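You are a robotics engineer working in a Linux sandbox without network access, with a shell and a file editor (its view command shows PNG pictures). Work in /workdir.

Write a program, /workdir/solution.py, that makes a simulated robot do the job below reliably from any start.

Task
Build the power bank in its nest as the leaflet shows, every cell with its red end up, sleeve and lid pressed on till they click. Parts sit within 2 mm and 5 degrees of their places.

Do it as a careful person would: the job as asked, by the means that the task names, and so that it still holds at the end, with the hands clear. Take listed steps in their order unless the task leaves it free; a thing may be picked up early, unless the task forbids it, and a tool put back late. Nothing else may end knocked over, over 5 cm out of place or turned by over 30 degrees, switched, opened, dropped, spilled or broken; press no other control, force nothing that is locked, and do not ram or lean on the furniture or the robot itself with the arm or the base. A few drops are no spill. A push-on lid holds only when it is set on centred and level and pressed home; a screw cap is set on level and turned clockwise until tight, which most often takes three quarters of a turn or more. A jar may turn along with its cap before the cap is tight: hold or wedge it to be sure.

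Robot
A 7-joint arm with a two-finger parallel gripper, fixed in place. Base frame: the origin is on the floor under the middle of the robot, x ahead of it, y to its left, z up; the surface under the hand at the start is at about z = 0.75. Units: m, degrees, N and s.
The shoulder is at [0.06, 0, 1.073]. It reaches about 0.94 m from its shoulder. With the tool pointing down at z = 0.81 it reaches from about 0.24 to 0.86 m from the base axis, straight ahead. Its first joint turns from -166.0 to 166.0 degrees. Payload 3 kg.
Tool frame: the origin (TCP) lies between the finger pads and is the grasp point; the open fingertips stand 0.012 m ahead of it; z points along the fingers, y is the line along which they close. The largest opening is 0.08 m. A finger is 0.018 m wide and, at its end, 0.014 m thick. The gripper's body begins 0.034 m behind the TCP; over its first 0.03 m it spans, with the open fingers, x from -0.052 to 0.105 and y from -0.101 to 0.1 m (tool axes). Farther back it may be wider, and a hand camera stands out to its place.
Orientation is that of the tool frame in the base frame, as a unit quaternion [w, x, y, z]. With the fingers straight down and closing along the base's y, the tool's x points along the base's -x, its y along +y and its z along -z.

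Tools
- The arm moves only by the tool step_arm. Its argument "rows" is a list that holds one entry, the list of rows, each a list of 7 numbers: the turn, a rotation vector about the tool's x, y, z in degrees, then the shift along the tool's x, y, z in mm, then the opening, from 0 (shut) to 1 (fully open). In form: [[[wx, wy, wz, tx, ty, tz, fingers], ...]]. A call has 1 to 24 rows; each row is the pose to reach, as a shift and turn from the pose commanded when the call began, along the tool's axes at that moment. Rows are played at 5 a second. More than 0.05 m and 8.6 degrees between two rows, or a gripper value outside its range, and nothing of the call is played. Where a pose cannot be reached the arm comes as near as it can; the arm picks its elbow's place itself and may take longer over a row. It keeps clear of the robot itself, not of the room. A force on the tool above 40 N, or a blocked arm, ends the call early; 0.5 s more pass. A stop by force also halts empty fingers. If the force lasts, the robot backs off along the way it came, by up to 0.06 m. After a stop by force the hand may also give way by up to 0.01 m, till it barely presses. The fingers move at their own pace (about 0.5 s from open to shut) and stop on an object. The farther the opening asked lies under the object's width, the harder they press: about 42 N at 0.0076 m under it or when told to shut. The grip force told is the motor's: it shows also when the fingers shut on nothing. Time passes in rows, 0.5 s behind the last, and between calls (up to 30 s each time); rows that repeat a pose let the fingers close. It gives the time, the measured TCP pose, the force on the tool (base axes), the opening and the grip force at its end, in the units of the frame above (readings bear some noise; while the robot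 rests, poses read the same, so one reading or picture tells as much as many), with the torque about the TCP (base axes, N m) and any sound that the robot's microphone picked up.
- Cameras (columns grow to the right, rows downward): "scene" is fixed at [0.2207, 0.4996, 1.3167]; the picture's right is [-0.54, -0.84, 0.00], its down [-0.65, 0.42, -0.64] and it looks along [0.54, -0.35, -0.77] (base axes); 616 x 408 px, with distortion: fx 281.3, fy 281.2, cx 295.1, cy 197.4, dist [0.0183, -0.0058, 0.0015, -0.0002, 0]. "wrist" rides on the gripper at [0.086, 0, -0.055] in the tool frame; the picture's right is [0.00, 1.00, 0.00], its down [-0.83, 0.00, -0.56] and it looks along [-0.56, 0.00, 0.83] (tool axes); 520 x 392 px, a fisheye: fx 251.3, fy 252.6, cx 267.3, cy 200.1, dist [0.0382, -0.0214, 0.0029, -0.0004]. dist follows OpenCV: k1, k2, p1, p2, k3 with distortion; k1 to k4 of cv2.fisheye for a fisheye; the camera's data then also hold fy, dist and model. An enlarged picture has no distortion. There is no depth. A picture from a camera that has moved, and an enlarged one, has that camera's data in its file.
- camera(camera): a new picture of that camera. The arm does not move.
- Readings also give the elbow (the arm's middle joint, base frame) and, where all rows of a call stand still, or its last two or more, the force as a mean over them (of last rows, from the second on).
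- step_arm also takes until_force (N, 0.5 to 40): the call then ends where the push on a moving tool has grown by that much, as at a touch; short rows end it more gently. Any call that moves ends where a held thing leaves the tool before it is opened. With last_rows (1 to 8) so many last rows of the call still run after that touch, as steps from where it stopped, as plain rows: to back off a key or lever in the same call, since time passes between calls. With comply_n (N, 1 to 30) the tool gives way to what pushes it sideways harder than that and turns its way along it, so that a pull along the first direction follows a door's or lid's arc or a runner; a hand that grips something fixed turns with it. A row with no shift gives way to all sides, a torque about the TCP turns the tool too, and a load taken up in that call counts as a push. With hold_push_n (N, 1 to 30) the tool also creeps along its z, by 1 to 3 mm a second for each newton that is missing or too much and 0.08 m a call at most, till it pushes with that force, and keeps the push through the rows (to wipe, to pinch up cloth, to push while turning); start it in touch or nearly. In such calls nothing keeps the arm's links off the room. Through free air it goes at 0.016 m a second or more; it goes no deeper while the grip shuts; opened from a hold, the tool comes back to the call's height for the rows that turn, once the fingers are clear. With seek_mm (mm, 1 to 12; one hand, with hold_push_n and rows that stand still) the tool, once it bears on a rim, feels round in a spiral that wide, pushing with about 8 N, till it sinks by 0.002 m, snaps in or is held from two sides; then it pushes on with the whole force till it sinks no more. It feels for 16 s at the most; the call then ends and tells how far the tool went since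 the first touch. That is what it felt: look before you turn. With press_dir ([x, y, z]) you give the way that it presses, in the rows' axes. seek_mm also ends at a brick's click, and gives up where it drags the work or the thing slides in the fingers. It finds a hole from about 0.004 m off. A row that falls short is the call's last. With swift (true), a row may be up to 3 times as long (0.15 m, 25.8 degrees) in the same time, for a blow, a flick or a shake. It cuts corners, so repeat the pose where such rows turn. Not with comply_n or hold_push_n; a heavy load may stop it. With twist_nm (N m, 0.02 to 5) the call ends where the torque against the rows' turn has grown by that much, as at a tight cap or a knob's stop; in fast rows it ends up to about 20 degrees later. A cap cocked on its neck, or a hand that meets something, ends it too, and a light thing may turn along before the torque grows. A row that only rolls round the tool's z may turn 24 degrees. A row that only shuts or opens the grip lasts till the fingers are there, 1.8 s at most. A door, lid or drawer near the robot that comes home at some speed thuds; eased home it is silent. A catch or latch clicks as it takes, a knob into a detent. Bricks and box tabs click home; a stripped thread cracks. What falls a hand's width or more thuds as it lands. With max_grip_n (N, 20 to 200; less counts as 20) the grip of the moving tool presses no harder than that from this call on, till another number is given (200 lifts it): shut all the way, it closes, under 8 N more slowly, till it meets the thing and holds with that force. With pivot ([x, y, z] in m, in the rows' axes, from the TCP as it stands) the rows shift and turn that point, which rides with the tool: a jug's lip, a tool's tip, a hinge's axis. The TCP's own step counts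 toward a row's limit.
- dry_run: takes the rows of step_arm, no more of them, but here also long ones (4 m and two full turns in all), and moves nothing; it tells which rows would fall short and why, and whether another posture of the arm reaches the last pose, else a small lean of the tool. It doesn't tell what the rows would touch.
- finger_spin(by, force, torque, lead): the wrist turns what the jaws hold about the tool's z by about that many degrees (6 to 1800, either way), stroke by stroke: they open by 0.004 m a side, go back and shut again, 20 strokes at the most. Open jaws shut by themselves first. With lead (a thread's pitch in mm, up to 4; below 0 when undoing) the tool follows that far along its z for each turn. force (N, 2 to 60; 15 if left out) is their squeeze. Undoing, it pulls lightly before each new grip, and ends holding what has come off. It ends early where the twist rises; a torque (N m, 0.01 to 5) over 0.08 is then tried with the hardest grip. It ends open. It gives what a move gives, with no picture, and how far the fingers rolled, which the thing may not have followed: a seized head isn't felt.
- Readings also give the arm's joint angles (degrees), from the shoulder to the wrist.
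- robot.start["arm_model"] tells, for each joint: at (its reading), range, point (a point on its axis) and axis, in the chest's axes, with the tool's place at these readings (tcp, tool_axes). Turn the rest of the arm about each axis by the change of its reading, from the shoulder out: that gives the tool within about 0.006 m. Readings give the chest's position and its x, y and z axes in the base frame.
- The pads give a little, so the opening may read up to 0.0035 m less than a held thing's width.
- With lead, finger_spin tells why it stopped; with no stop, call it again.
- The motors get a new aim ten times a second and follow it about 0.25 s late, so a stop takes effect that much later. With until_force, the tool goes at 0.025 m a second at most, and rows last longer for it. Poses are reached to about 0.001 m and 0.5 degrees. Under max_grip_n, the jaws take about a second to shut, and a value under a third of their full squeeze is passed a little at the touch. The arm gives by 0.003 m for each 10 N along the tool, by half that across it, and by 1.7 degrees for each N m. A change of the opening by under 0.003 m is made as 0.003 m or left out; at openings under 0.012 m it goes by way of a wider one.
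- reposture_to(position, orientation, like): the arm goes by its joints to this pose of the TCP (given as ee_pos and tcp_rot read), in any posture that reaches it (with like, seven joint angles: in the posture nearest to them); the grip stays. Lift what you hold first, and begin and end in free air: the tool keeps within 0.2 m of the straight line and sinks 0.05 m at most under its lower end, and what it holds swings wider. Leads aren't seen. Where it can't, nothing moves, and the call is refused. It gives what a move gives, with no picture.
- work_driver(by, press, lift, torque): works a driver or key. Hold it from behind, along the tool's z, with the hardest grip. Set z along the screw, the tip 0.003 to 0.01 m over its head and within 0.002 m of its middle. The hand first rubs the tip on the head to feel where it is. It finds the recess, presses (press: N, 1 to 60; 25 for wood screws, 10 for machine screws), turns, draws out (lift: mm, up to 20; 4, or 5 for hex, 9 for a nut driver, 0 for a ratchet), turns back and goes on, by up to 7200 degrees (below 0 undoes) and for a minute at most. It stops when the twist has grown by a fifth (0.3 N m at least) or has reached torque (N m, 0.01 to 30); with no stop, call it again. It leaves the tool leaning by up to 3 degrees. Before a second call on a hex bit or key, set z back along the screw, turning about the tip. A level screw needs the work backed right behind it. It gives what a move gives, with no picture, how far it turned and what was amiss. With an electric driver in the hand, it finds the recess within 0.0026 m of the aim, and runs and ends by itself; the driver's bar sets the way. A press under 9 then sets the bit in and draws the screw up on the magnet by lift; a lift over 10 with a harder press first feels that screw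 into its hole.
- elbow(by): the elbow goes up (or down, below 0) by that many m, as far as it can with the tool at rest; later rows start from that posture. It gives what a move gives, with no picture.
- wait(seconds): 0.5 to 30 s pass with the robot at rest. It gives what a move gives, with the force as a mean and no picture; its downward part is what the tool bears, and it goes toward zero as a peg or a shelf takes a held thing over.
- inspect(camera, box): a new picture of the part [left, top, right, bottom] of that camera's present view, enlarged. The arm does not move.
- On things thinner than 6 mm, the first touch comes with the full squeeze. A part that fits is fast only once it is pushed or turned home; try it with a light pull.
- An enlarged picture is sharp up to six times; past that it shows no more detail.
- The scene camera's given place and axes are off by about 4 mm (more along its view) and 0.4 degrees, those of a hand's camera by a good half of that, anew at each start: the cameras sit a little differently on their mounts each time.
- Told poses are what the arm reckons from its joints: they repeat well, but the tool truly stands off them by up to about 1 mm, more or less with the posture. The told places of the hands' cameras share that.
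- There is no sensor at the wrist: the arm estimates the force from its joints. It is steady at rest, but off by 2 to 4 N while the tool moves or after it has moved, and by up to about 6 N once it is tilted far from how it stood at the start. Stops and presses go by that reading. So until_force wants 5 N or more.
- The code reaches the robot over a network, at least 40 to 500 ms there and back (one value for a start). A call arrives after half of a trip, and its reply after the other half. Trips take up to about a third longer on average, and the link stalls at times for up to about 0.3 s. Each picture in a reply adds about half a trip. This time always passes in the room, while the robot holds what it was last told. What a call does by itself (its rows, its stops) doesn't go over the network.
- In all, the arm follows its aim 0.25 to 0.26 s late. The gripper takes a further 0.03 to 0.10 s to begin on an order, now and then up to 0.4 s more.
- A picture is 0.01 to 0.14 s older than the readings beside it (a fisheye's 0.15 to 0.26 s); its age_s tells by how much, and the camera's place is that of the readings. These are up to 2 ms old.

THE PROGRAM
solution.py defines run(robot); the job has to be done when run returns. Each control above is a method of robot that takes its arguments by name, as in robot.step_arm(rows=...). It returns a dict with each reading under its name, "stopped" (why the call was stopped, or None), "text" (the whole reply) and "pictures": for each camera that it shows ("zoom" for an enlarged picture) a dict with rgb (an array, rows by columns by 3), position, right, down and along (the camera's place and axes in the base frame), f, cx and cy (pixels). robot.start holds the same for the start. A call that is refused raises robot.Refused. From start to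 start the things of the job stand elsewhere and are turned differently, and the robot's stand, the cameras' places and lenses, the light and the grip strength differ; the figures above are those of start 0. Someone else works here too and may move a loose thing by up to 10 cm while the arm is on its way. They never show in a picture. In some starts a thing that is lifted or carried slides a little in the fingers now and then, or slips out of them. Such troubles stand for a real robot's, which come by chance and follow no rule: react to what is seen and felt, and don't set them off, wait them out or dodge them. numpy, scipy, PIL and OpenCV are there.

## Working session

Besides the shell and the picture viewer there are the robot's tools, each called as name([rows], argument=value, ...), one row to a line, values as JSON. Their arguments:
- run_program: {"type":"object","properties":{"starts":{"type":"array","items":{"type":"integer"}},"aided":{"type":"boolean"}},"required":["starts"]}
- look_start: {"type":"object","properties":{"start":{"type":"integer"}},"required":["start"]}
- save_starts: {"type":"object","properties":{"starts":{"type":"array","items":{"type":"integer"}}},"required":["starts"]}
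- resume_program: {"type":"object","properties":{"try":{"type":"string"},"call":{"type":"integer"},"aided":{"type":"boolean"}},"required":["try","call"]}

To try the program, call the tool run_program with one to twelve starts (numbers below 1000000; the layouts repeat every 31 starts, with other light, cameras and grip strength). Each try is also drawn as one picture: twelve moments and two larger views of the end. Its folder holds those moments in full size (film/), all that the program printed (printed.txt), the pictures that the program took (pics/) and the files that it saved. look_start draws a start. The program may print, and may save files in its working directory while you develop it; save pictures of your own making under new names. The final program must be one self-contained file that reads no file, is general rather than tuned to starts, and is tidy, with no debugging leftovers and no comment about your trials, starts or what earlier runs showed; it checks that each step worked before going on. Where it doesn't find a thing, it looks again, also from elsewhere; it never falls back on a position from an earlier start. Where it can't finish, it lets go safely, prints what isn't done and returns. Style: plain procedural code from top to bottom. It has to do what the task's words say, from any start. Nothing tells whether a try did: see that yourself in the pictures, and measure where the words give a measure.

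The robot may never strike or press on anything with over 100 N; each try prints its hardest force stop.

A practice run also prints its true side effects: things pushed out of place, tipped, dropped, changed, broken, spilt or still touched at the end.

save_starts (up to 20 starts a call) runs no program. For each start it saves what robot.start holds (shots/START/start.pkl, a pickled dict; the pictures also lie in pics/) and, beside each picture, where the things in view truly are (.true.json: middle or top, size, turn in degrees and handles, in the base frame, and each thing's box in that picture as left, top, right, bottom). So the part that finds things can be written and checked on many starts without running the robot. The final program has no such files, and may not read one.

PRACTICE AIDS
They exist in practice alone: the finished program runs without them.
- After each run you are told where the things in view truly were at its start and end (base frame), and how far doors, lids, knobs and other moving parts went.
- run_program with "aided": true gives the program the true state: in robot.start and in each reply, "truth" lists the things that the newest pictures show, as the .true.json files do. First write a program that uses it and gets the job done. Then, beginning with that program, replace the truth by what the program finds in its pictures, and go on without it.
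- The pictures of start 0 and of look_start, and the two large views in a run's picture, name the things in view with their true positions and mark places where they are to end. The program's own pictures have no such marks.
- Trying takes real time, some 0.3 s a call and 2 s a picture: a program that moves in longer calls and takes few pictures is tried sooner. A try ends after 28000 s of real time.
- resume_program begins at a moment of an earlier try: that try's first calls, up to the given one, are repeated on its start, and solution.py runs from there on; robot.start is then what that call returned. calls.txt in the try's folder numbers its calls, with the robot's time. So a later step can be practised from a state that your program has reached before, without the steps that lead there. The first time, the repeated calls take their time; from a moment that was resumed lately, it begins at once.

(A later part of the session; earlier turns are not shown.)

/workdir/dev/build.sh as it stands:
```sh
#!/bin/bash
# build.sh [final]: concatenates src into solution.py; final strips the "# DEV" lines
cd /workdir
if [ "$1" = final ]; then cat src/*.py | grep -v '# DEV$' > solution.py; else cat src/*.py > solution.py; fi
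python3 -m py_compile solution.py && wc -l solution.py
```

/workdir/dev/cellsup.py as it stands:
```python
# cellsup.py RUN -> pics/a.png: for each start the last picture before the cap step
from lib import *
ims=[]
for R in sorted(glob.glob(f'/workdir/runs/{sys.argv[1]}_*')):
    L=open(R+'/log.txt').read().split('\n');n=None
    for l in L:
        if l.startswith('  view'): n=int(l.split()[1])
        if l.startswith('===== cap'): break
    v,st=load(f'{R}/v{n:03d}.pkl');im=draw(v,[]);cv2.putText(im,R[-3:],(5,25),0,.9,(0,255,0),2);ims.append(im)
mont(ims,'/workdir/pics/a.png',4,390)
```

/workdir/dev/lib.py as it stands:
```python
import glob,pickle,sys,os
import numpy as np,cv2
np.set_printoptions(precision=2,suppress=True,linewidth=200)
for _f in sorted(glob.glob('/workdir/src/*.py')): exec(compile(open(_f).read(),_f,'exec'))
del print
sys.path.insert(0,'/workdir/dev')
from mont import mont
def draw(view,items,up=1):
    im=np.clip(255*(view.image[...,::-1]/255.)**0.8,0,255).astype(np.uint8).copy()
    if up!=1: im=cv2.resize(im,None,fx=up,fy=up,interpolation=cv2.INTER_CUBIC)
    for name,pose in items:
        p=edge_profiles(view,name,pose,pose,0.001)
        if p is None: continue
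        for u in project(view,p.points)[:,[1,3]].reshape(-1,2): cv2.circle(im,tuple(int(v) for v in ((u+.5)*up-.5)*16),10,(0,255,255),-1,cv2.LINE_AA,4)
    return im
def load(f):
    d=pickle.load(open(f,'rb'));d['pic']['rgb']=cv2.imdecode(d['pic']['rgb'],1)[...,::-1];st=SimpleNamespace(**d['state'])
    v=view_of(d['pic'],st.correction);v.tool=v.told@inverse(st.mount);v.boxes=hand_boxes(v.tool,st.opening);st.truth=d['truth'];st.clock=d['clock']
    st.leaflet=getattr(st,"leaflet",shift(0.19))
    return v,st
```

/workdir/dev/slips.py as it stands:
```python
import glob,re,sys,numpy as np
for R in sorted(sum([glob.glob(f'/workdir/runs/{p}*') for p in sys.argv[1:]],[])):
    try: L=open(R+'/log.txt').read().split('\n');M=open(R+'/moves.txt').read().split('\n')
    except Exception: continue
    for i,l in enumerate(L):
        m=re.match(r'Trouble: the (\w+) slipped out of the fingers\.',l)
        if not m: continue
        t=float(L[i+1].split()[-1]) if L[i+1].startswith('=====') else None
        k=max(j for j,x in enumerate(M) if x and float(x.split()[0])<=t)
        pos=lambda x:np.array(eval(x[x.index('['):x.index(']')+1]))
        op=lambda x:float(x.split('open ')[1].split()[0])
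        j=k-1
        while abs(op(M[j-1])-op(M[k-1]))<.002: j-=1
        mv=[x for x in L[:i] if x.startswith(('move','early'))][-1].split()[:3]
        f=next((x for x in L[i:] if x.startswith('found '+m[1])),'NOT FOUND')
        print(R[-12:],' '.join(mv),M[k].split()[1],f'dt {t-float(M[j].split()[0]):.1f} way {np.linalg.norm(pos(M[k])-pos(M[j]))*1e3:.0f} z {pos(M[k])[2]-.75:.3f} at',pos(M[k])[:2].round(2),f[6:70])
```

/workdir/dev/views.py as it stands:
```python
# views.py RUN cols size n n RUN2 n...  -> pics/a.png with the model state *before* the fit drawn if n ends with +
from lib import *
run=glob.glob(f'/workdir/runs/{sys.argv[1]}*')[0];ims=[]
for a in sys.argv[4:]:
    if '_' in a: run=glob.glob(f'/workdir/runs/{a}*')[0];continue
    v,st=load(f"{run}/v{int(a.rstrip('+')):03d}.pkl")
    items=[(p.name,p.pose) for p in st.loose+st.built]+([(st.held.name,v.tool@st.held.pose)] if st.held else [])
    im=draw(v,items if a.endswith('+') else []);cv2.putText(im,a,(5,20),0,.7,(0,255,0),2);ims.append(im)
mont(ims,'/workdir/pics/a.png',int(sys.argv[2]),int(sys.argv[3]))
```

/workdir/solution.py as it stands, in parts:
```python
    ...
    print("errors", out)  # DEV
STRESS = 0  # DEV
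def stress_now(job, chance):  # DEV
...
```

```bash
cd /workdir; python dev/slips.py 017; for s in runs/017_*; do echo $s $(grep SOUND $s/log.txt | sed -E "s/SOUND [0-9.]+ //; s/\{'heard': //; s/\}//" | tr '\n' ' ' | cut -c1-260) $(grep '^gone' $s/log.txt); done; for s in 228 232; do echo "#### $s"; grep -n -B9 -A1 "fingers met" runs/017_start$s/log.txt | cut -c1-170 | grep -v "match"; done; cd dev; python cellsup.py 017
```

```text
017_start228 move cell True carry dt 5.0 way 75 z 0.045 at [0.57 0.44] cell [0.589 0.443 0.763] [-0.999  0.04   0.006]
017_start229 move cell True carry dt 5.9 way 117 z 0.049 at [0.6  0.41] cell [0.645 0.427 0.758] [-0.619  0.785  0.01 ]
017_start232 move cell False move dt 2.1 way 28 z 0.047 at [0.57 0.28] cell [0.573 0.275 0.763] [1.    0.004 0.004]
017_start232 move cell True carry dt 5.9 way 92 z 0.054 at [0.59 0.33] cell [0.649 0.371 0.759] [-0.709  0.705  0.012]
017_start235 move cell False carry dt 9.0 way 214 z 0.041 at [0.56 0.52] cell [0.56  0.498 0.759] [-0.967 -0.256  0.004]
runs/017_start224 'snap' 'snap'
runs/017_start225 'snap' 'snap'
runs/017_start226 'snap' 'snap'
runs/017_start227 'snap' 'snap'
runs/017_start228 'snap' 'snap'
runs/017_start229 'snap' 'snap'
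runs/017_start230 'snap' 'snap'
runs/017_start231 'snap' 'snap'
runs/017_start232 'snap' 'snap'
runs/017_start233 'snap' 'snap'
runs/017_start234 'snap' 'snap'
runs/017_start235 'snap' 'snap'
#### 228
263-found cell [0.589 0.443 0.763] [-0.999  0.04   0.006]
264-errors 
265-===== cell 1014.8
266-move cell True 0.4 0 18 [-0.011  0.022  0.025]
267-  view 84 t=1030.4
268-  fit cell [0.6215, 0.4422, 0.7631] d [ 0.3  0.  -0.1] [ 0. -0. -0.] s 0.98
270-  fit cell [0.6215, 0.4422, 0.7631] d [ 0.3  0.  -0.1] [ 0.  0. -0.] s 0.98
272:Trouble: the fingers met something on the way to the cell.
273-===== trouble 1038.0
--
291-found cell [0.589 0.444 0.763] [-0.999  0.041  0.008]
292-errors 
293-===== cell 1079.3
294-move cell True 8.4 0 18 [-0.011  0.022  0.025]
295-  view 91 t=1096.2
296-  fit cell [0.6215, 0.4422, 0.7631] d [ 0.1 -0.1 -0.1] [-0.  -0.   0.1] s 0.98
298-  fit cell [0.6215, 0.4422, 0.7631] d [ 0.1 -0.1 -0.1] [-0.  -0.   0.1] s 0.98
300:Trouble: the fingers met something on the way to the cell.
301-===== trouble 1103.7
#### 232
260-  view 79 t=955.3
261-leaflet 0.079 [0.156 0.011] 4
262-===== cell 955.3
263-move cell True 0.4 0 18 [-0.011 -0.022  0.025]
264-  view 80 t=968.1
265-  fit cell [0.6071, 0.4105, 0.7628] d [ 0.9  0.1 -0. ] [-0.   0.   0.2] s 0.95
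267-  fit cell [0.6072, 0.4105, 0.7627] d [ 1.   0.  -0.1] [ 0.   0.  -0.2] s 1.00
269:Trouble: the fingers met something on the way to the cell.
270-===== trouble 976.5
```

View /workdir/pics/a.png

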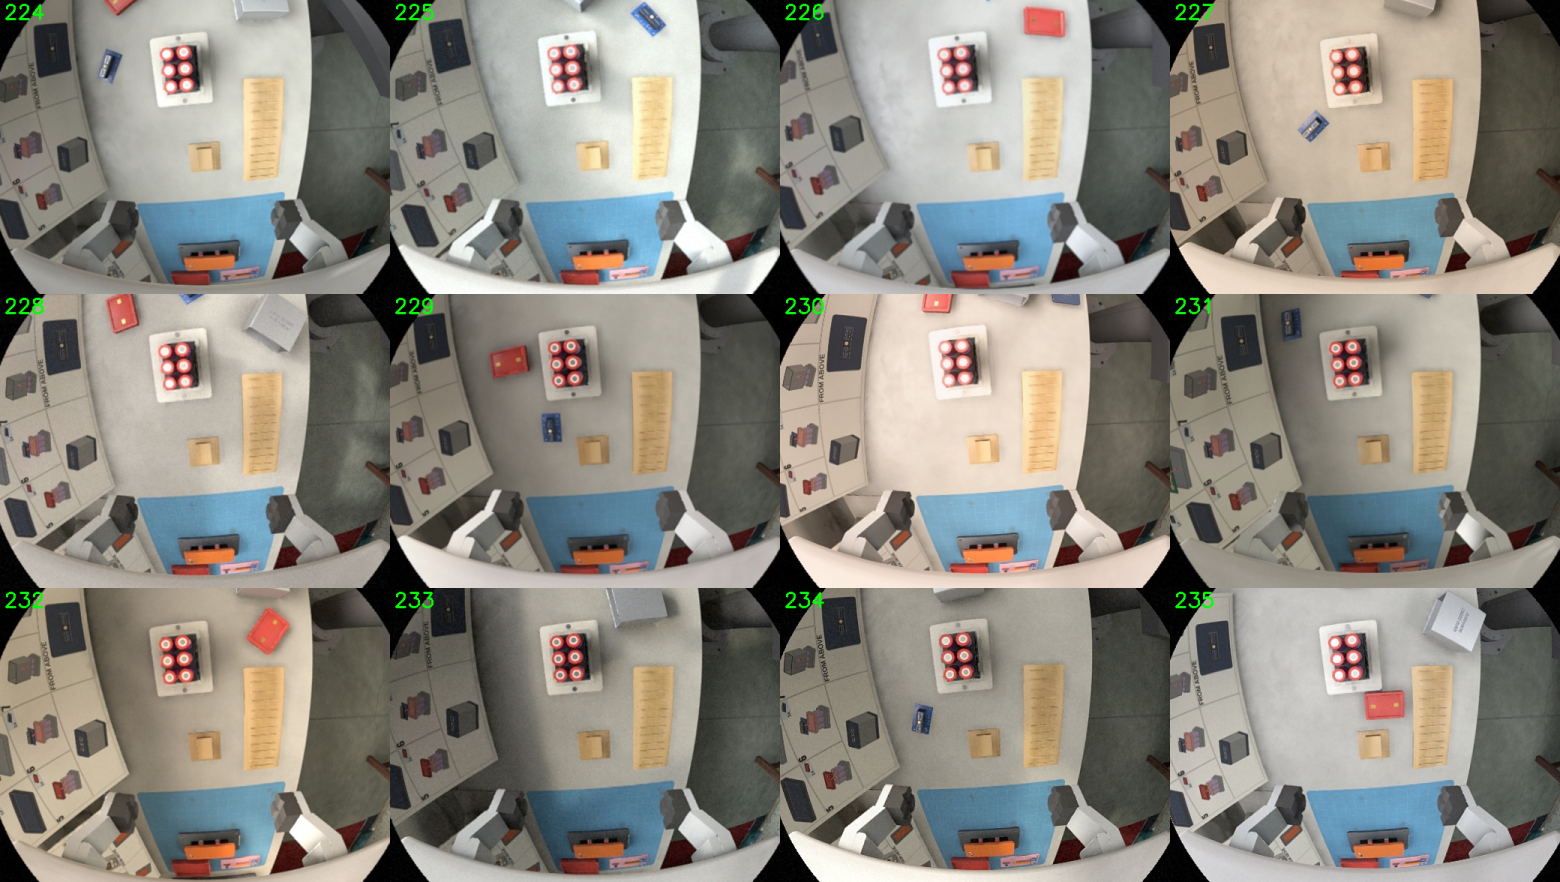

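```bash
cd /workdir; awk '$1>1026 && $1<1040' runs/017_start228/moves.txt | cut -c1-230; echo; awk '$1>1094 && $1<1105' runs/017_start228/moves.txt | cut -c1-230; echo; awk '$1>964 && $1<978' runs/017_start232/moves.txt | cut -c1-230; cd dev; python views.py 017_start228 2 640 84+ 91+ 017_start232 80+ 81
```

```text
1026.7 swing [0.5158, 0.4461, 0.849] err [-0.4 -0.3  0.1] F [-0.4, -1.4, 2.6] open 0.0278 q [ 47  30   0 116 -87  33 -53]  
1029.2 move [0.5162, 0.4464, 0.809] err [-0.   0.   0.1] F [-0.9, -1.1, 1.9] open 0.0278 q [ 48  36   0 113 -91  33 -48]  
1032.7 move [0.5354, 0.4451, 0.789] err [-0.  -0.6 -0.6] F [-1.0, -2.3, 2.2] open 0.0278 q [ 47  40  -1 109 -93  32 -48]  
1033.8 move [0.5387, 0.446, 0.7868] err [ 0.4  0.5 -0. ] F [0.2, -0.1, 2.4] open 0.0278 q [ 47  40  -1 109 -93  31 -48]  
1036.6 move [0.5519, 0.4448, 0.7718] err [-3.2 -0.1  2.1] F [-2.0, -1.1, 2.4] open 0.0278 q [ 46  43  -1 106 -94  31 -47] stopped in row 10: the force on the tool changed by as much as was ask 
1038.0 move [0.5308, 0.446, 0.7934] err [-0.1  0.2  0.2] F [0.4, 0.2, 1.0] open 0.0278 q [ 47  39  -1 110 -92  32 -48]  

1095.1 move [0.5166, 0.4465, 0.8087] err [ 0.2 -0.1 -0.3] F [0.3, 0.5, 4.7] open 0.0278 q [ 48  36   0 113 -91  32 -48]  
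1098.6 move [0.5353, 0.4457, 0.7896] err [-0.2  0.1 -0.1] F [0.2, -1.8, 0.4] open 0.0278 q [ 47  39  -1 109 -93  31 -48]  
1099.7 move [0.5388, 0.4454, 0.7871] err [ 0.5 -0.1  0.2] F [-1.5, -0.8, 1.8] open 0.0278 q [ 47  40  -1 109 -93  31 -48]  
1102.4 move [0.5527, 0.4443, 0.7719] err [-2.4 -0.5  2.1] F [0.1, -1.1, 1.8] open 0.0274 q [ 46  43  -2 106 -94  30 -47] stopped in row 10: the force on the tool changed by as much as was ask 
1103.7 move [0.5325, 0.4454, 0.7932] err [ 0.8  0.3 -0.1] F [0.8, -1.9, -0.1] open 0.0278 q [ 47  39  -1 110 -92  31 -48]  

966.7 move [0.5003, 0.4106, 0.8081] err [-0.5  0.3  0.2] F [1.3, 1.0, 1.1] open 0.027 q [  45   31    1  120 -101   32  -41]  
971.0 move [0.5209, 0.4105, 0.7885] err [-0.  -0.1 -0.2] F [0.7, -0.1, 0.6] open 0.027 q [  44   36    1  116 -103   31  -41]  
972.2 move [0.5232, 0.4105, 0.7857] err [-0.5 -0.1 -0.2] F [-0.1, 0.9, -0.9] open 0.027 q [  44   36    1  116 -103   30  -41]  
974.8 move [0.535, 0.4103, 0.7749] err [-5.7 -0.3  6. ] F [0.4, 0.5, 1.8] open 0.027 q [  43   39    0  113 -104   30  -40] stopped in row 8: the force on the tool changed by as much as was aske 
976.5 move [0.5138, 0.4104, 0.7961] err [ 0.   0.2 -0. ] F [-1.0, 2.2, 2.9] open 0.027 q [  44   34    1  118 -102   31  -41]  
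```

View /workdir/pics/a.png

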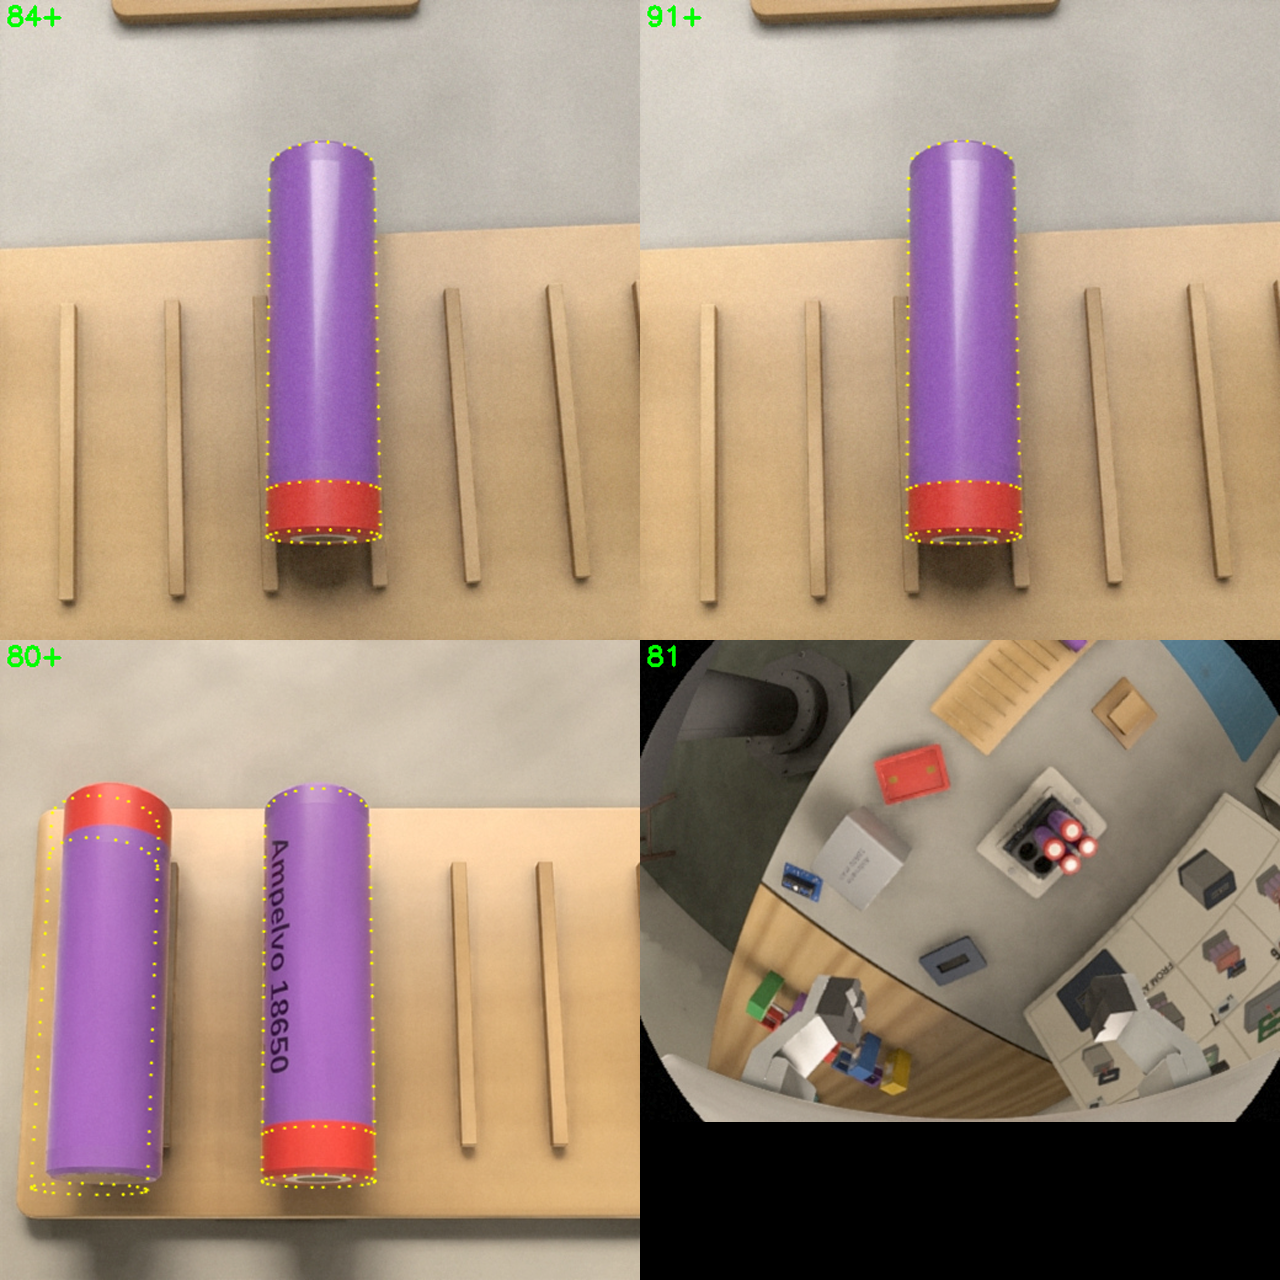

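```bash
cd /workdir; dev/build.sh; sed -i 's/^STRESS = 0/STRESS = 1/' solution.py
```

```text
2173 solution.py
```

run_program(starts=[240,241,242,243,244,245,246,247], aided=true)

```text
start 240: the program ran to its end; ended at 2392 s after 1130 calls; force stops 0; side effects: none; picture: runs/018_start240/film.png
truly, at the start (base frame, m): contact plate middle [0.64, 0.5, 0.762], turned -90.0 degrees; cell spacer middle [0.751, 0.475, 0.76], turned 121.0 degrees; battery cell middle [0.525, 0.545, 0.763], turned -90.0 degrees; battery cell middle [0.525, 0.511, 0.763], turned -90.0 degrees; battery cell middle [0.525, 0.477, 0.763], turned -90.0 degrees; battery cell middle [0.525, 0.443, 0.763], turned -90.0 degrees; battery cell middle [0.525, 0.409, 0.763], turned -90.0 degrees; battery cell middle [0.525, 0.375, 0.763], turned -90.0 degrees; contact cap middle [0.694, 0.159, 0.756], turned -80.0 degrees; socket board middle [0.78, 0.311, 0.758], turned -104.0 degrees; metal sleeve middle [0.54, 0.275, 0.776], turned -45.0 degrees; power bank lid middle [0.535, 0.157, 0.755], turned -46.0 degrees; power bank foot middle [0.665, 0.335, 0.762], turned -90.0 degrees; charger box middle [0.51, -0.093, 0.786], turned -87.0 degrees; charger box middle [0.572, -0.093, 0.786], turned -83.0 degrees; charger box middle [0.634, -0.093, 0.786], turned -86.0 degrees
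truly, at the end (base frame, m): 
TROUBLE (stress) plate [-18. 116.  25.] z [ 0. -0.  1.] 136.8
TROUBLE (stress) spacer [ 68. 107.  23.] z [ 0.1 -0.1  1. ] 290.2
TROUBLE (stress) cell [-156.    9.   46.] z [ 0.3  1.  -0. ] 438.8
TROUBLE (stress) cell [-123.   74.   43.] z [-1. -0.  0.] 590.6
TROUBLE (stress) cell [-42. -40.  51.] z [-0.2  0.6  0.7] 710.4
TROUBLE (stress) cell [-127.   16.   34.] z [-0.5  0.9  0. ] 788.9
Trouble: the fingers met something on the way to the cap.
TROUBLE (stress) board [21. -4. 96.] z [-0.  0.  1.] 1630.3
Trouble: no board is to be seen.
Trouble: the board could not be taken where it lay.
Trouble: the board could not be taken where it lay.
Trouble: no board is to be seen.
Trouble: the board could not be taken where it lay.
Trouble: the board could not be taken where it lay.
Not done: board, sleeve, lid.

start 241: the program ran to its end; ended at 1791 s after 1012 calls; force stops 0; side effects: none; picture: runs/018_start241/film.png
truly, at the start (base frame, m): contact plate middle [0.69, 0.35, 0.762], turned -90.0 degrees; cell spacer middle [0.807, 0.105, 0.76], turned 93.0 degrees; battery cell middle [0.575, 0.396, 0.763], turned -90.0 degrees; battery cell middle [0.575, 0.361, 0.763], turned -90.0 degrees; battery cell middle [0.575, 0.327, 0.763], turned -90.0 degrees; battery cell middle [0.575, 0.294, 0.763], turned -90.0 degrees; battery cell middle [0.575, 0.259, 0.763], turned -90.0 degrees; battery cell middle [0.575, 0.226, 0.763], turned -90.0 degrees; contact cap middle [0.839, 0.346, 0.756], turned 31.0 degrees; socket board middle [0.672, -0.058, 0.758], turned -169.0 degrees; metal sleeve middle [0.563, 0.038, 0.776], turned 37.0 degrees; power bank lid middle [0.572, -0.081, 0.755], turned 170.0 degrees
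truly, at the end (base frame, m): socket board middle [0.715, 0.185, 0.836], turned -90.0 degrees; metal sleeve middle [0.715, 0.185, 0.804], turned -90.0 degrees; power bank lid middle [0.715, 0.185, 0.84], turned -90.0 degrees; power bank foot middle [0.715, 0.185, 0.762], turned -90.0 degrees; leaflet middle [1.021, 0.174, 0.883], turned -98.0 degrees
TROUBLE (nudge) cell
TROUBLE (stress) cell [-56.  -6.  38.] z [-0.2  0.8  0.5] 725.7
TROUBLE (stress) cell [-129.   36.   27.] z [0.9 0.3 0.3] 804.4
TROUBLE (stress) cell [-103.  143.   43.] z [-1.   0.2 -0. ] 1030.7
TROUBLE (stress) cell [-167.  216.   27.] z [ 0.7 -0.7 -0. ] 1207.8
TROUBLE (nudge) cell
TROUBLE (stress) sleeve [-173. -118.   50.] z [ 0.6 -0.8 -0. ] 1536.1
Done: the power bank is built.

start 242: the program ran to its end; ended at 1691 s after 967 calls; force stops 0; side effects: none; picture: runs/018_start242/film.png
truly, at the start (base frame, m): contact plate middle [0.665, 0.24, 0.762], turned -45.0 degrees; cell spacer middle [0.899, 0.091, 0.76], turned 119.0 degrees; battery cell middle [0.551, 0.191, 0.763], turned -45.0 degrees; battery cell middle [0.576, 0.167, 0.763], turned -45.0 degrees; battery cell middle [0.6, 0.143, 0.763], turned -45.0 degrees; battery cell middle [0.623, 0.119, 0.763], turned -45.0 degrees; battery cell middle [0.648, 0.095, 0.763], turned -45.0 degrees; battery cell middle [0.672, 0.071, 0.763], turned -45.0 degrees; contact cap middle [0.88, -0.05, 0.756], turned -90.0 degrees; socket board middle [0.73, 0.282, 0.758], turned 148.0 degrees; metal sleeve middle [0.761, 0.014, 0.776], turned 131.0 degrees; power bank lid middle [0.798, -0.112, 0.755], turned 89.0 degrees; phone back middle [0.455, 0.464, 0.786], turned -45.0 degrees; phone chassis middle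 [0.455, 0.464, 0.782], turned -45.0 degrees; scrap tray middle [0.402, 0.616, 0.76], turned -45.0 degrees
truly, at the end (base frame, m): socket board middle [0.8, 0.142, 0.836], turned 135.0 degrees; metal sleeve middle [0.799, 0.142, 0.804], turned -45.0 degrees; power bank lid middle [0.799, 0.142, 0.84], turned -45.0 degrees; power bank foot middle [0.799, 0.142, 0.762], turned -45.0 degrees; leaflet middle [0.986, 0.302, 0.883], turned -56.0 degrees
TROUBLE (stress) spacer [  35. -106.   25.] z [0. 0. 1.] 168.4
TROUBLE (stress) cell [-168.   20.   44.] z [ 0.8  0.6 -0. ] 356.9
TROUBLE (stress) cell [-169.   24.   44.] z [0.6 0.8 0. ] 421.3
TROUBLE (stress) cell [-10.  22.   9.] z [-0. -0.  1.] 553.0
TROUBLE (stress) cell [-123.   74.   43.] z [-1. -0.  0.] 631.0
TROUBLE (stress) sleeve [-160.  -60.   13.] z [0. 0. 1.] 1419.3
TROUBLE (stress) lid [-100. -100.   53.] z [0. 0. 1.] 1577.9
Done: the power bank is built.

start 243: the program ran to its end; ended at 2349 s after 1260 calls; force stops 0; side effects: none; picture: runs/018_start243/film.png
truly, at the start (base frame, m): contact plate middle [0.59, 0.4, 0.762], turned -90.0 degrees; cell spacer middle [0.738, 0.371, 0.76], turned -118.0 degrees; battery cell middle [0.475, 0.445, 0.763], turned -90.0 degrees; battery cell middle [0.475, 0.411, 0.763], turned -90.0 degrees; battery cell middle [0.475, 0.377, 0.763], turned -90.0 degrees; battery cell middle [0.475, 0.343, 0.763], turned -90.0 degrees; battery cell middle [0.475, 0.309, 0.763], turned -90.0 degrees; battery cell middle [0.475, 0.275, 0.763], turned -90.0 degrees; contact cap middle [0.762, 0.238, 0.756], turned 25.0 degrees; socket board middle [0.524, 0.088, 0.758], turned -83.0 degrees; metal sleeve middle [0.499, 0.186, 0.776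], turned 17.0 degrees; power bank lid middle [0.717, 0.097, 0.755], turned -165.0 degrees; charger box middle [0.522, -0.193, 0.786], turned -83.0 degrees; charger box middle [0.46, -0.193, 0.786], turned -87.0 degrees; charger box middle [0.584, -0.193, 0.786], turned -86.0 degrees; charger box middle [0.646, -0.193, 0.786], turned -93.0 degrees
truly, at the end (base frame, m): cell spacer middle [0.615, 0.236, 0.771], turned -90.0 degrees; battery cell middle [0.604, 0.236, 0.793], turned -108.0 degrees; battery cell middle [0.626, 0.214, 0.793], turned 70.0 degrees; battery cell middle [0.604, 0.214, 0.793], turned 113.0 degrees; battery cell middle [0.604, 0.258, 0.793], turned 71.0 degrees; contact cap middle [0.615, 0.236, 0.824], turned 90.0 degrees; socket board middle [0.415, -0.018, 0.759], turned -90.0 degrees; metal sleeve middle [0.634, -0.005, 0.786], turned 30.0 degrees; power bank lid middle [0.717, 0.097, 0.755], turned -165.0 degrees; charger box middle [0.46, -0.193, 0.786], turned -87.0 degrees; charger box middle [0.522, -0.193, 0.786], turned -83.0 degrees; charger box middle [0.584, -0.193, 0.786], turned -86.0 degrees; charger box middle [0.646, -0.193, 0.786], turned -93.0 degrees; counter display middle [0.59, -0.28, 0.762], turned -90.0 degrees; power bank foot middle [0.615, 0.235, 0.762], turned -90.0 degrees; charger box middle [0.708, -0.193, 0.786], turned -96.0 degrees
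TROUBLE (stress) plate [-26. 165.  30.] z [-0. -0.  1.] 124.8
TROUBLE (stress) spacer [-0. -1. 16.] z [ 0. -0.  1.] 256.5
Trouble: the cell slipped out of the fingers.
Trouble: the cell slipped out of the fingers.
TROUBLE (stress) cell [-124.  142.   14.] z [-1. -0.  0.] 731.8
TROUBLE (stress) cell [-25.  -6.  91.] z [-0.1  0.4  0.9] 804.6
TROUBLE (nudge) cell
TROUBLE (stress) cell [-5.  4. 96.] z [-0.   0.3  1. ] 1157.2
TROUBLE (stress) cell [-126.  -35.   76.] z [ 1.  -0.2 -0. ] 1250.9
TROUBLE (stress) sleeve [-127.  -99.   72.] z [ 0.9 -0.5  0.2] 1477.2
Trouble: the cell is not where it was.
TROUBLE (stress) board [-16. -26.  97.] z [ 0. -0.  1.] 1937.5
Trouble: the board could not be taken where it lay.
Trouble: the board could not be taken where it lay.
Trouble: the board could not be taken where it lay.
Trouble: the board could not be taken where it lay.
Trouble: the board could not be taken where it lay.
Trouble: the board could not be taken where it lay.
Not done: board, sleeve, lid.

start 244: the program ran to its end; ended at 1857 s after 955 calls; force stops 0; side effects: none; picture: runs/018_start244/film.png
truly, at the start (base frame, m): contact plate middle [0.64, 0.35, 0.762], turned -90.0 degrees; cell spacer middle [0.569, 0.5, 0.76], turned -112.0 degrees; battery cell middle [0.525, 0.396, 0.763], turned -90.0 degrees; battery cell middle [0.525, 0.361, 0.763], turned -90.0 degrees; battery cell middle [0.525, 0.327, 0.763], turned -90.0 degrees; battery cell middle [0.525, 0.294, 0.763], turned -90.0 degrees; battery cell middle [0.525, 0.259, 0.763], turned -90.0 degrees; battery cell middle [0.525, 0.226, 0.763], turned -90.0 degrees; contact cap middle [0.793, 0.107, 0.756], turned -34.0 degrees; socket board middle [0.691, 0.077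, 0.758], turned -12.0 degrees; metal sleeve middle [0.572, 0.087, 0.776], turned 113.0 degrees; power bank lid middle [0.789, -0.006, 0.755], turned -14.0 degrees; power bank foot middle [0.665, 0.185, 0.762], turned -90.0 degrees
truly, at the end (base frame, m): cell spacer middle [0.666, 0.185, 0.771], turned -90.0 degrees; battery cell middle [0.655, 0.185, 0.793], turned 17.0 degrees; battery cell middle [0.655, 0.163, 0.793], turned 6.0 degrees; battery cell middle [0.677, 0.163, 0.793], turned 65.0 degrees; battery cell middle [0.655, 0.207, 0.793], turned -169.0 degrees; contact cap middle [0.666, 0.185, 0.824], turned 90.0 degrees; socket board middle [0.457, -0.023, 0.759], turned 95.0 degrees; metal sleeve middle [0.691, -0.075, 0.777], turned -143.0 degrees; power bank lid middle [0.789, -0.006, 0.755], turned -14.0 degrees; charger box middle [0.51, -0.243, 0.786], turned -87.0 degrees; charger box middle [0.572, -0.243, 0.786], turned -83.0 degrees; charger box middle [0.634, -0.243, 0.786], turned -86.0 degrees; power bank foot middle [0.665, 0.185, 0.762], turned -90.0 degrees; charger box middle [0.696, -0.243, 0.786], turned -93.0 degrees; charger box middle [0.758, -0.243, 0.786], turned -96.0 degrees; counter display middle [0.64, -0.33, 0.762], turned -90.0 degrees
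TROUBLE (stress) cell [-172.   40.   37.] z [ 1.  0. -0.] 262.4
TROUBLE (stress) cell [-87.   3.  76.] z [-0.9  0.3 -0.2] 379.2
TROUBLE (stress) cell [-51. -30.  55.] z [-0.6  0.8  0.1] 488.0
TROUBLE (stress) cell [-124.  142.   43.] z [-1. -0. -0.] 675.8
Trouble: the cell slipped out of the fingers.
TROUBLE (stress) sleeve [  63. -299.   57.] z [-0.7  0.7 -0. ] 1123.5
TROUBLE (stress) board [  6. -24.  97.] z [-0.  0.  1.] 1458.6
Trouble: the board could not be taken where it lay.
Trouble: the board could not be taken where it lay.
Trouble: the board could not be taken where it lay.
Trouble: the board could not be taken where it lay.
Trouble: the board could not be taken where it lay.
Trouble: the board could not be taken where it lay.
Not done: board, sleeve, lid.

start 245: the program ran to its end; ended at 1604 s after 906 calls; force stops 0; side effects: none; picture: runs/018_start245/film.png
truly, at the start (base frame, m): contact plate middle [0.69, 0.4, 0.762], turned -90.0 degrees; cell spacer middle [0.757, 0.499, 0.76], turned -2.0 degrees; battery cell middle [0.575, 0.446, 0.763], turned -90.0 degrees; battery cell middle [0.575, 0.411, 0.763], turned -90.0 degrees; battery cell middle [0.575, 0.377, 0.763], turned -90.0 degrees; battery cell middle [0.575, 0.344, 0.763], turned -90.0 degrees; battery cell middle [0.575, 0.309, 0.763], turned -90.0 degrees; battery cell middle [0.575, 0.276, 0.763], turned -90.0 degrees; contact cap middle [0.661, 0.036, 0.756], turned -150.0 degrees; socket board middle [0.536, 0.207, 0.758], turned -52.0 degrees; metal sleeve middle [0.784, 0.136, 0.786], turned 177.0 degrees; power bank lid middle [0.551, 0.113, 0.755], turned -61.0 degrees; charger box middle [0.56, -0.193, 0.786], turned -87.0 degrees; charger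 box middle [0.622, -0.193, 0.786], turned -83.0 degrees; power bank foot middle [0.715, 0.235, 0.762], turned -90.0 degrees; charger box middle [0.684, -0.193, 0.786], turned -86.0 degrees
truly, at the end (base frame, m): socket board middle [0.716, 0.236, 0.836], turned -90.0 degrees; metal sleeve middle [0.715, 0.236, 0.804], turned 90.0 degrees; power bank lid middle [0.715, 0.236, 0.84], turned -90.0 degrees; power bank foot middle [0.715, 0.236, 0.762], turned -90.0 degrees; leaflet middle [0.977, 0.253, 0.883], turned -83.0 degrees
TROUBLE (stress) cell [-124.   77.   42.] z [-1.  -0.1  0. ] 538.3
TROUBLE (stress) cell [-107.  142.   39.] z [-1. -0.  0.] 676.9
TROUBLE (stress) cell [-51.  11.  55.] z [-0.2  0.6  0.7] 790.8
TROUBLE (stress) cell [-116.   43.   28.] z [1.  0.1 0.2] 869.8
TROUBLE (stress) board [-142.  -22.   28.] z [-0. -0.  1.] 1353.9
Done: the power bank is built.

start 246: the program ran to its end; ended at 2052 s after 1028 calls; force stops 0; side effects: none; picture: runs/018_start246/film.png
truly, at the start (base frame, m): contact plate middle [0.69, 0.4, 0.762], turned -90.0 degrees; cell spacer middle [0.549, 0.541, 0.76], turned 135.0 degrees; battery cell middle [0.575, 0.446, 0.763], turned -90.0 degrees; battery cell middle [0.575, 0.411, 0.763], turned -90.0 degrees; battery cell middle [0.575, 0.377, 0.763], turned -90.0 degrees; battery cell middle [0.575, 0.344, 0.763], turned -90.0 degrees; battery cell middle [0.575, 0.309, 0.763], turned -90.0 degrees; battery cell middle [0.575, 0.276, 0.763], turned -90.0 degrees; contact cap middle [0.554, 0.041, 0.756], turned -176.0 degrees; socket board middle [0.806, 0.176, 0.758], turned -60.0 degrees; metal sleeve middle [0.631, 0.141, 0.776], turned -172.0 degrees; power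 bank lid middle [0.715, 0.039, 0.755], turned -138.0 degrees
truly, at the end (base frame, m): cell spacer middle [0.715, 0.235, 0.771], turned -90.0 degrees; battery cell middle [0.727, 0.213, 0.793], turned 47.0 degrees; battery cell middle [0.704, 0.214, 0.793], turned -148.0 degrees; battery cell middle [0.704, 0.235, 0.793], turned 33.0 degrees; battery cell middle [0.704, 0.257, 0.793], turned 164.0 degrees; contact cap middle [0.715, 0.235, 0.824], turned -90.0 degrees; socket board middle [0.827, 0.078, 0.759], turned -179.0 degrees; metal sleeve middle [0.633, 0.138, 0.777], turned -168.0 degrees; power bank lid middle [0.715, 0.039, 0.755], turned -138.0 degrees; leaflet middle [1.009, 0.252, 0.883], turned -93.0 degrees; power bank foot middle [0.715, 0.235, 0.762], turned -90.0 degrees; charger box middle [0.808, -0.193, 0.786], turned -96.0 degrees; charger box middle [0.746, -0.193, 0.786], turned -93.0 degrees; charger box middle [0.684, -0.193, 0.786], turned -86.0 degrees; charger box middle [0.622, -0.193, 0.786], turned -83.0 degrees; charger box middle [0.56, -0.193, 0.786], turned -87.0 degrees
TROUBLE (stress) cell [-123.   40.   43.] z [-1. -0. -0.] 326.0
TROUBLE (stress) cell [-58. -28.  29.] z [-0.3  0.8  0.4] 443.6
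TROUBLE (stress) cell [-119.  269.   33.] z [-1.  -0.1  0. ] 526.8
TROUBLE (stress) cell [-61. -27.  29.] z [-0.4  0.8  0.4] 644.5
Trouble: the cell slipped out of the fingers.
TROUBLE (stress) board [ 8. -5. 99.] z [-0. -0.  1.] 1657.9
Trouble: the board could not be taken where it lay.
Trouble: the board could not be taken where it lay.
Trouble: the board could not be taken where it lay.
Trouble: the board could not be taken where it lay.
Trouble: the board could not be taken where it lay.
Trouble: the board could not be taken where it lay.
Not done: board, sleeve, lid.

start 247: the program ran to its end; ended at 748 s after 339 calls; force stops 0; side effects: none; picture: runs/018_start247/film.png
truly, at the start (base frame, m): contact plate middle [0.69, 0.45, 0.762], turned -90.0 degrees; cell spacer middle [0.828, 0.415, 0.76], turned 24.0 degrees; battery cell middle [0.575, 0.495, 0.763], turned -90.0 degrees; battery cell middle [0.575, 0.461, 0.763], turned -90.0 degrees; battery cell middle [0.575, 0.427, 0.763], turned -90.0 degrees; battery cell middle [0.575, 0.393, 0.763], turned -90.0 degrees; battery cell middle [0.575, 0.359, 0.763], turned -90.0 degrees; battery cell middle [0.575, 0.325, 0.763], turned -90.0 degrees; contact cap middle [0.83, 0.183, 0.756], turned 162.0 degrees; socket board middle [0.769, 0.089, 0.758], turned 48.0 degrees; metal sleeve middle [0.662, 0.164, 0.776], turned 175.0 degrees; power bank lid middle [0.571, 0.012, 0.755], turned 143.0 degrees; power bank foot middle [0.715, 0.285, 0.762], turned -90.0 degrees
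truly, at the end (base frame, m): 
TROUBLE (stress) plate [-25. 165.  31.] z [0. 0. 1.] 136.0
Trouble: the spacer is not where it was.
Trouble: the spacer could not be taken where it lay.
TROUBLE (stress) spacer [ -2. -31.  66.] z [ 0. -0.  1.] 455.1
Trouble: the spacer could not be taken where it lay.
Trouble: the spacer could not be taken where it lay.
Trouble: the spacer could not be taken where it lay.
Trouble: the spacer could not be taken where it lay.
Not done: spacer, cell, cell, cell, cell, cell, cell, cap, board, sleeve, lid.
```

```bash
cd /workdir; dev/build.sh final; grep -c "DEV\|STRESS" solution.py; for s in 240 243 244 246; do echo "### $s"; awk '/TROUBLE \(stress\) board/{f=1} f' runs/018_start$s/log.txt | grep -E "^(found|Trouble|TROUBLE|move)" | cut -c1-130 | head -14; done; echo "### 247"; grep -E "^(found|Trouble|TROUBLE|move|=====)" runs/018_start247/log.txt | cut -c1-130 | head -40
```

```text
2093 solution.py
0
### 240
TROUBLE (stress) board [21. -4. 96.] z [-0.  0.  1.] 1630.3
Trouble: the board slipped out of the fingers (emulated).
Trouble: no board is to be seen.
found board [0.555 0.702 0.766] [ 0.036  0.83  -0.556]
Trouble: the board could not be taken where it lay.
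found board [0.55  0.702 0.766] [ 0.067  0.788 -0.612]
Trouble: the board could not be taken where it lay.
Trouble: no board is to be seen.
found board [0.574 0.703 0.765] [ 0.189  0.776 -0.602]
Trouble: the board could not be taken where it lay.
found board [0.574 0.703 0.765] [ 0.148  0.835 -0.53 ]
Trouble: the board could not be taken where it lay.
### 243
TROUBLE (stress) board [-16. -26.  97.] z [ 0. -0.  1.] 1937.5
Trouble: the board slipped out of the fingers (emulated).
found board [0.587 0.096 0.767] [ 0.026 -0.002 -1.   ]
Trouble: the board could not be taken where it lay.
found board [0.529 0.096 0.767] [ 0.006  0.01  -1.   ]
Trouble: the board could not be taken where it lay.
found board [0.477 0.065 0.767] [-0.019  0.011 -1.   ]
Trouble: the board could not be taken where it lay.
found board [0.447 0.013 0.767] [-0.017  0.008 -1.   ]
Trouble: the board could not be taken where it lay.
found board [ 0.404 -0.008  0.765] [ 0.784 -0.014 -0.62 ]
Trouble: the board could not be taken where it lay.
found board [ 0.431 -0.018  0.765] [-0.792  0.007 -0.611]
Trouble: the board could not be taken where it lay.
### 244
TROUBLE (stress) board [  6. -24.  97.] z [-0.  0.  1.] 1458.6
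Trouble: the board slipped out of the fingers (emulated).
found board [0.69  0.087 0.766] [ 0.039 -0.006 -0.999]
Trouble: the board could not be taken where it lay.
found board [0.638 0.058 0.766] [-0.013 -0.014 -1.   ]
Trouble: the board could not be taken where it lay.
found board [0.587 0.028 0.767] [-0.008 -0.004 -1.   ]
Trouble: the board could not be taken where it lay.
found board [ 0.536 -0.002  0.766] [ 0.005 -0.006 -1.   ]
Trouble: the board could not be taken where it lay.
found board [ 0.508 -0.053  0.767] [ 0.006 -0.001 -1.   ]
Trouble: the board could not be taken where it lay.
found board [ 0.457 -0.083  0.766] [ 0.035 -0.009 -0.999]
Trouble: the board could not be taken where it lay.
### 246
TROUBLE (stress) board [ 8. -5. 99.] z [-0. -0.  1.] 1657.9
Trouble: the board slipped out of the fingers (emulated).
found board [0.825 0.196 0.767] [ 0.008 -0.001 -1.   ]
Trouble: the board could not be taken where it lay.
found board [0.826 0.137 0.766] [ 0.008  0.015 -1.   ]
Trouble: the board could not be taken where it lay.
found board [0.826 0.078 0.767] [ 0.002  0.001 -1.   ]
Trouble: the board could not be taken where it lay.
found board [0.825 0.137 0.767] [ 0.008  0.005 -1.   ]
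Trouble: the board could not be taken where it lay.
found board [0.826 0.078 0.767] [ 0.003  0.005 -1.   ]
Trouble: the board could not be taken where it lay.
found board [0.827 0.137 0.767] [ 0.005  0.008 -1.   ]
Trouble: the board could not be taken where it lay.
### 247
found spacer [0.828 0.415 0.761] [-0.007  0.006  1.   ]
found sleeve [0.662 0.164 0.777] [ 0.087  0.996 -0.007]
===== plate 110.7
move plate True 0.4 0.0 47 [0.    0.    0.021]
TROUBLE (stress) plate [-25. 165.  31.] z [0. 0. 1.] 136.0
Trouble: the plate slipped out of the fingers (emulated).
===== trouble 138.7
found plate [0.69  0.45  0.762] [-0.004  0.006  1.   ]
===== plate 175.4
move plate True 0.4 0.0 47 [0.    0.    0.021]
===== spacer 239.9
move spacer False 8.2 4.4 47 [-0.02 -0.28  0.  ]
Trouble: the spacer is not where it was.
===== trouble 255.1
found spacer [0.883 0.408 0.761] [0.    0.009 1.   ]
===== spacer 285.9
Trouble: the spacer could not be taken where it lay.
===== trouble 337.5
found spacer [0.838 0.441 0.761] [-0.002  0.001  1.   ]
===== spacer 368.9
move spacer False 10.5 6.0 47 [-0.02 -0.28  0.  ]
move spacer True 0.4 0.0 47 [0.    0.    0.011]
TROUBLE (stress) spacer [ -2. -31.  66.] z [ 0. -0.  1.] 455.1
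Trouble: the spacer slipped out of the fingers (emulated).
===== trouble 458.0
found spacer [0.762 0.162 0.76 ] [-0.     0.001 -1.   ]
===== spacer 537.8
Trouble: the spacer could not be taken where it lay.
===== trouble 562.0
found spacer [0.772 0.191 0.76 ] [-0.    -0.005 -1.   ]
===== spacer 597.7
Trouble: the spacer could not be taken where it lay.
===== trouble 622.4
found spacer [0.743 0.141 0.76 ] [ 0.006 -0.001 -1.   ]
===== spacer 658.6
Trouble: the spacer could not be taken where it lay.
===== trouble 683.8
found spacer [0.774 0.191 0.76 ] [ 0.005  0.001 -1.   ]
===== spacer 720.0
Trouble: the spacer could not be taken where it lay.
```

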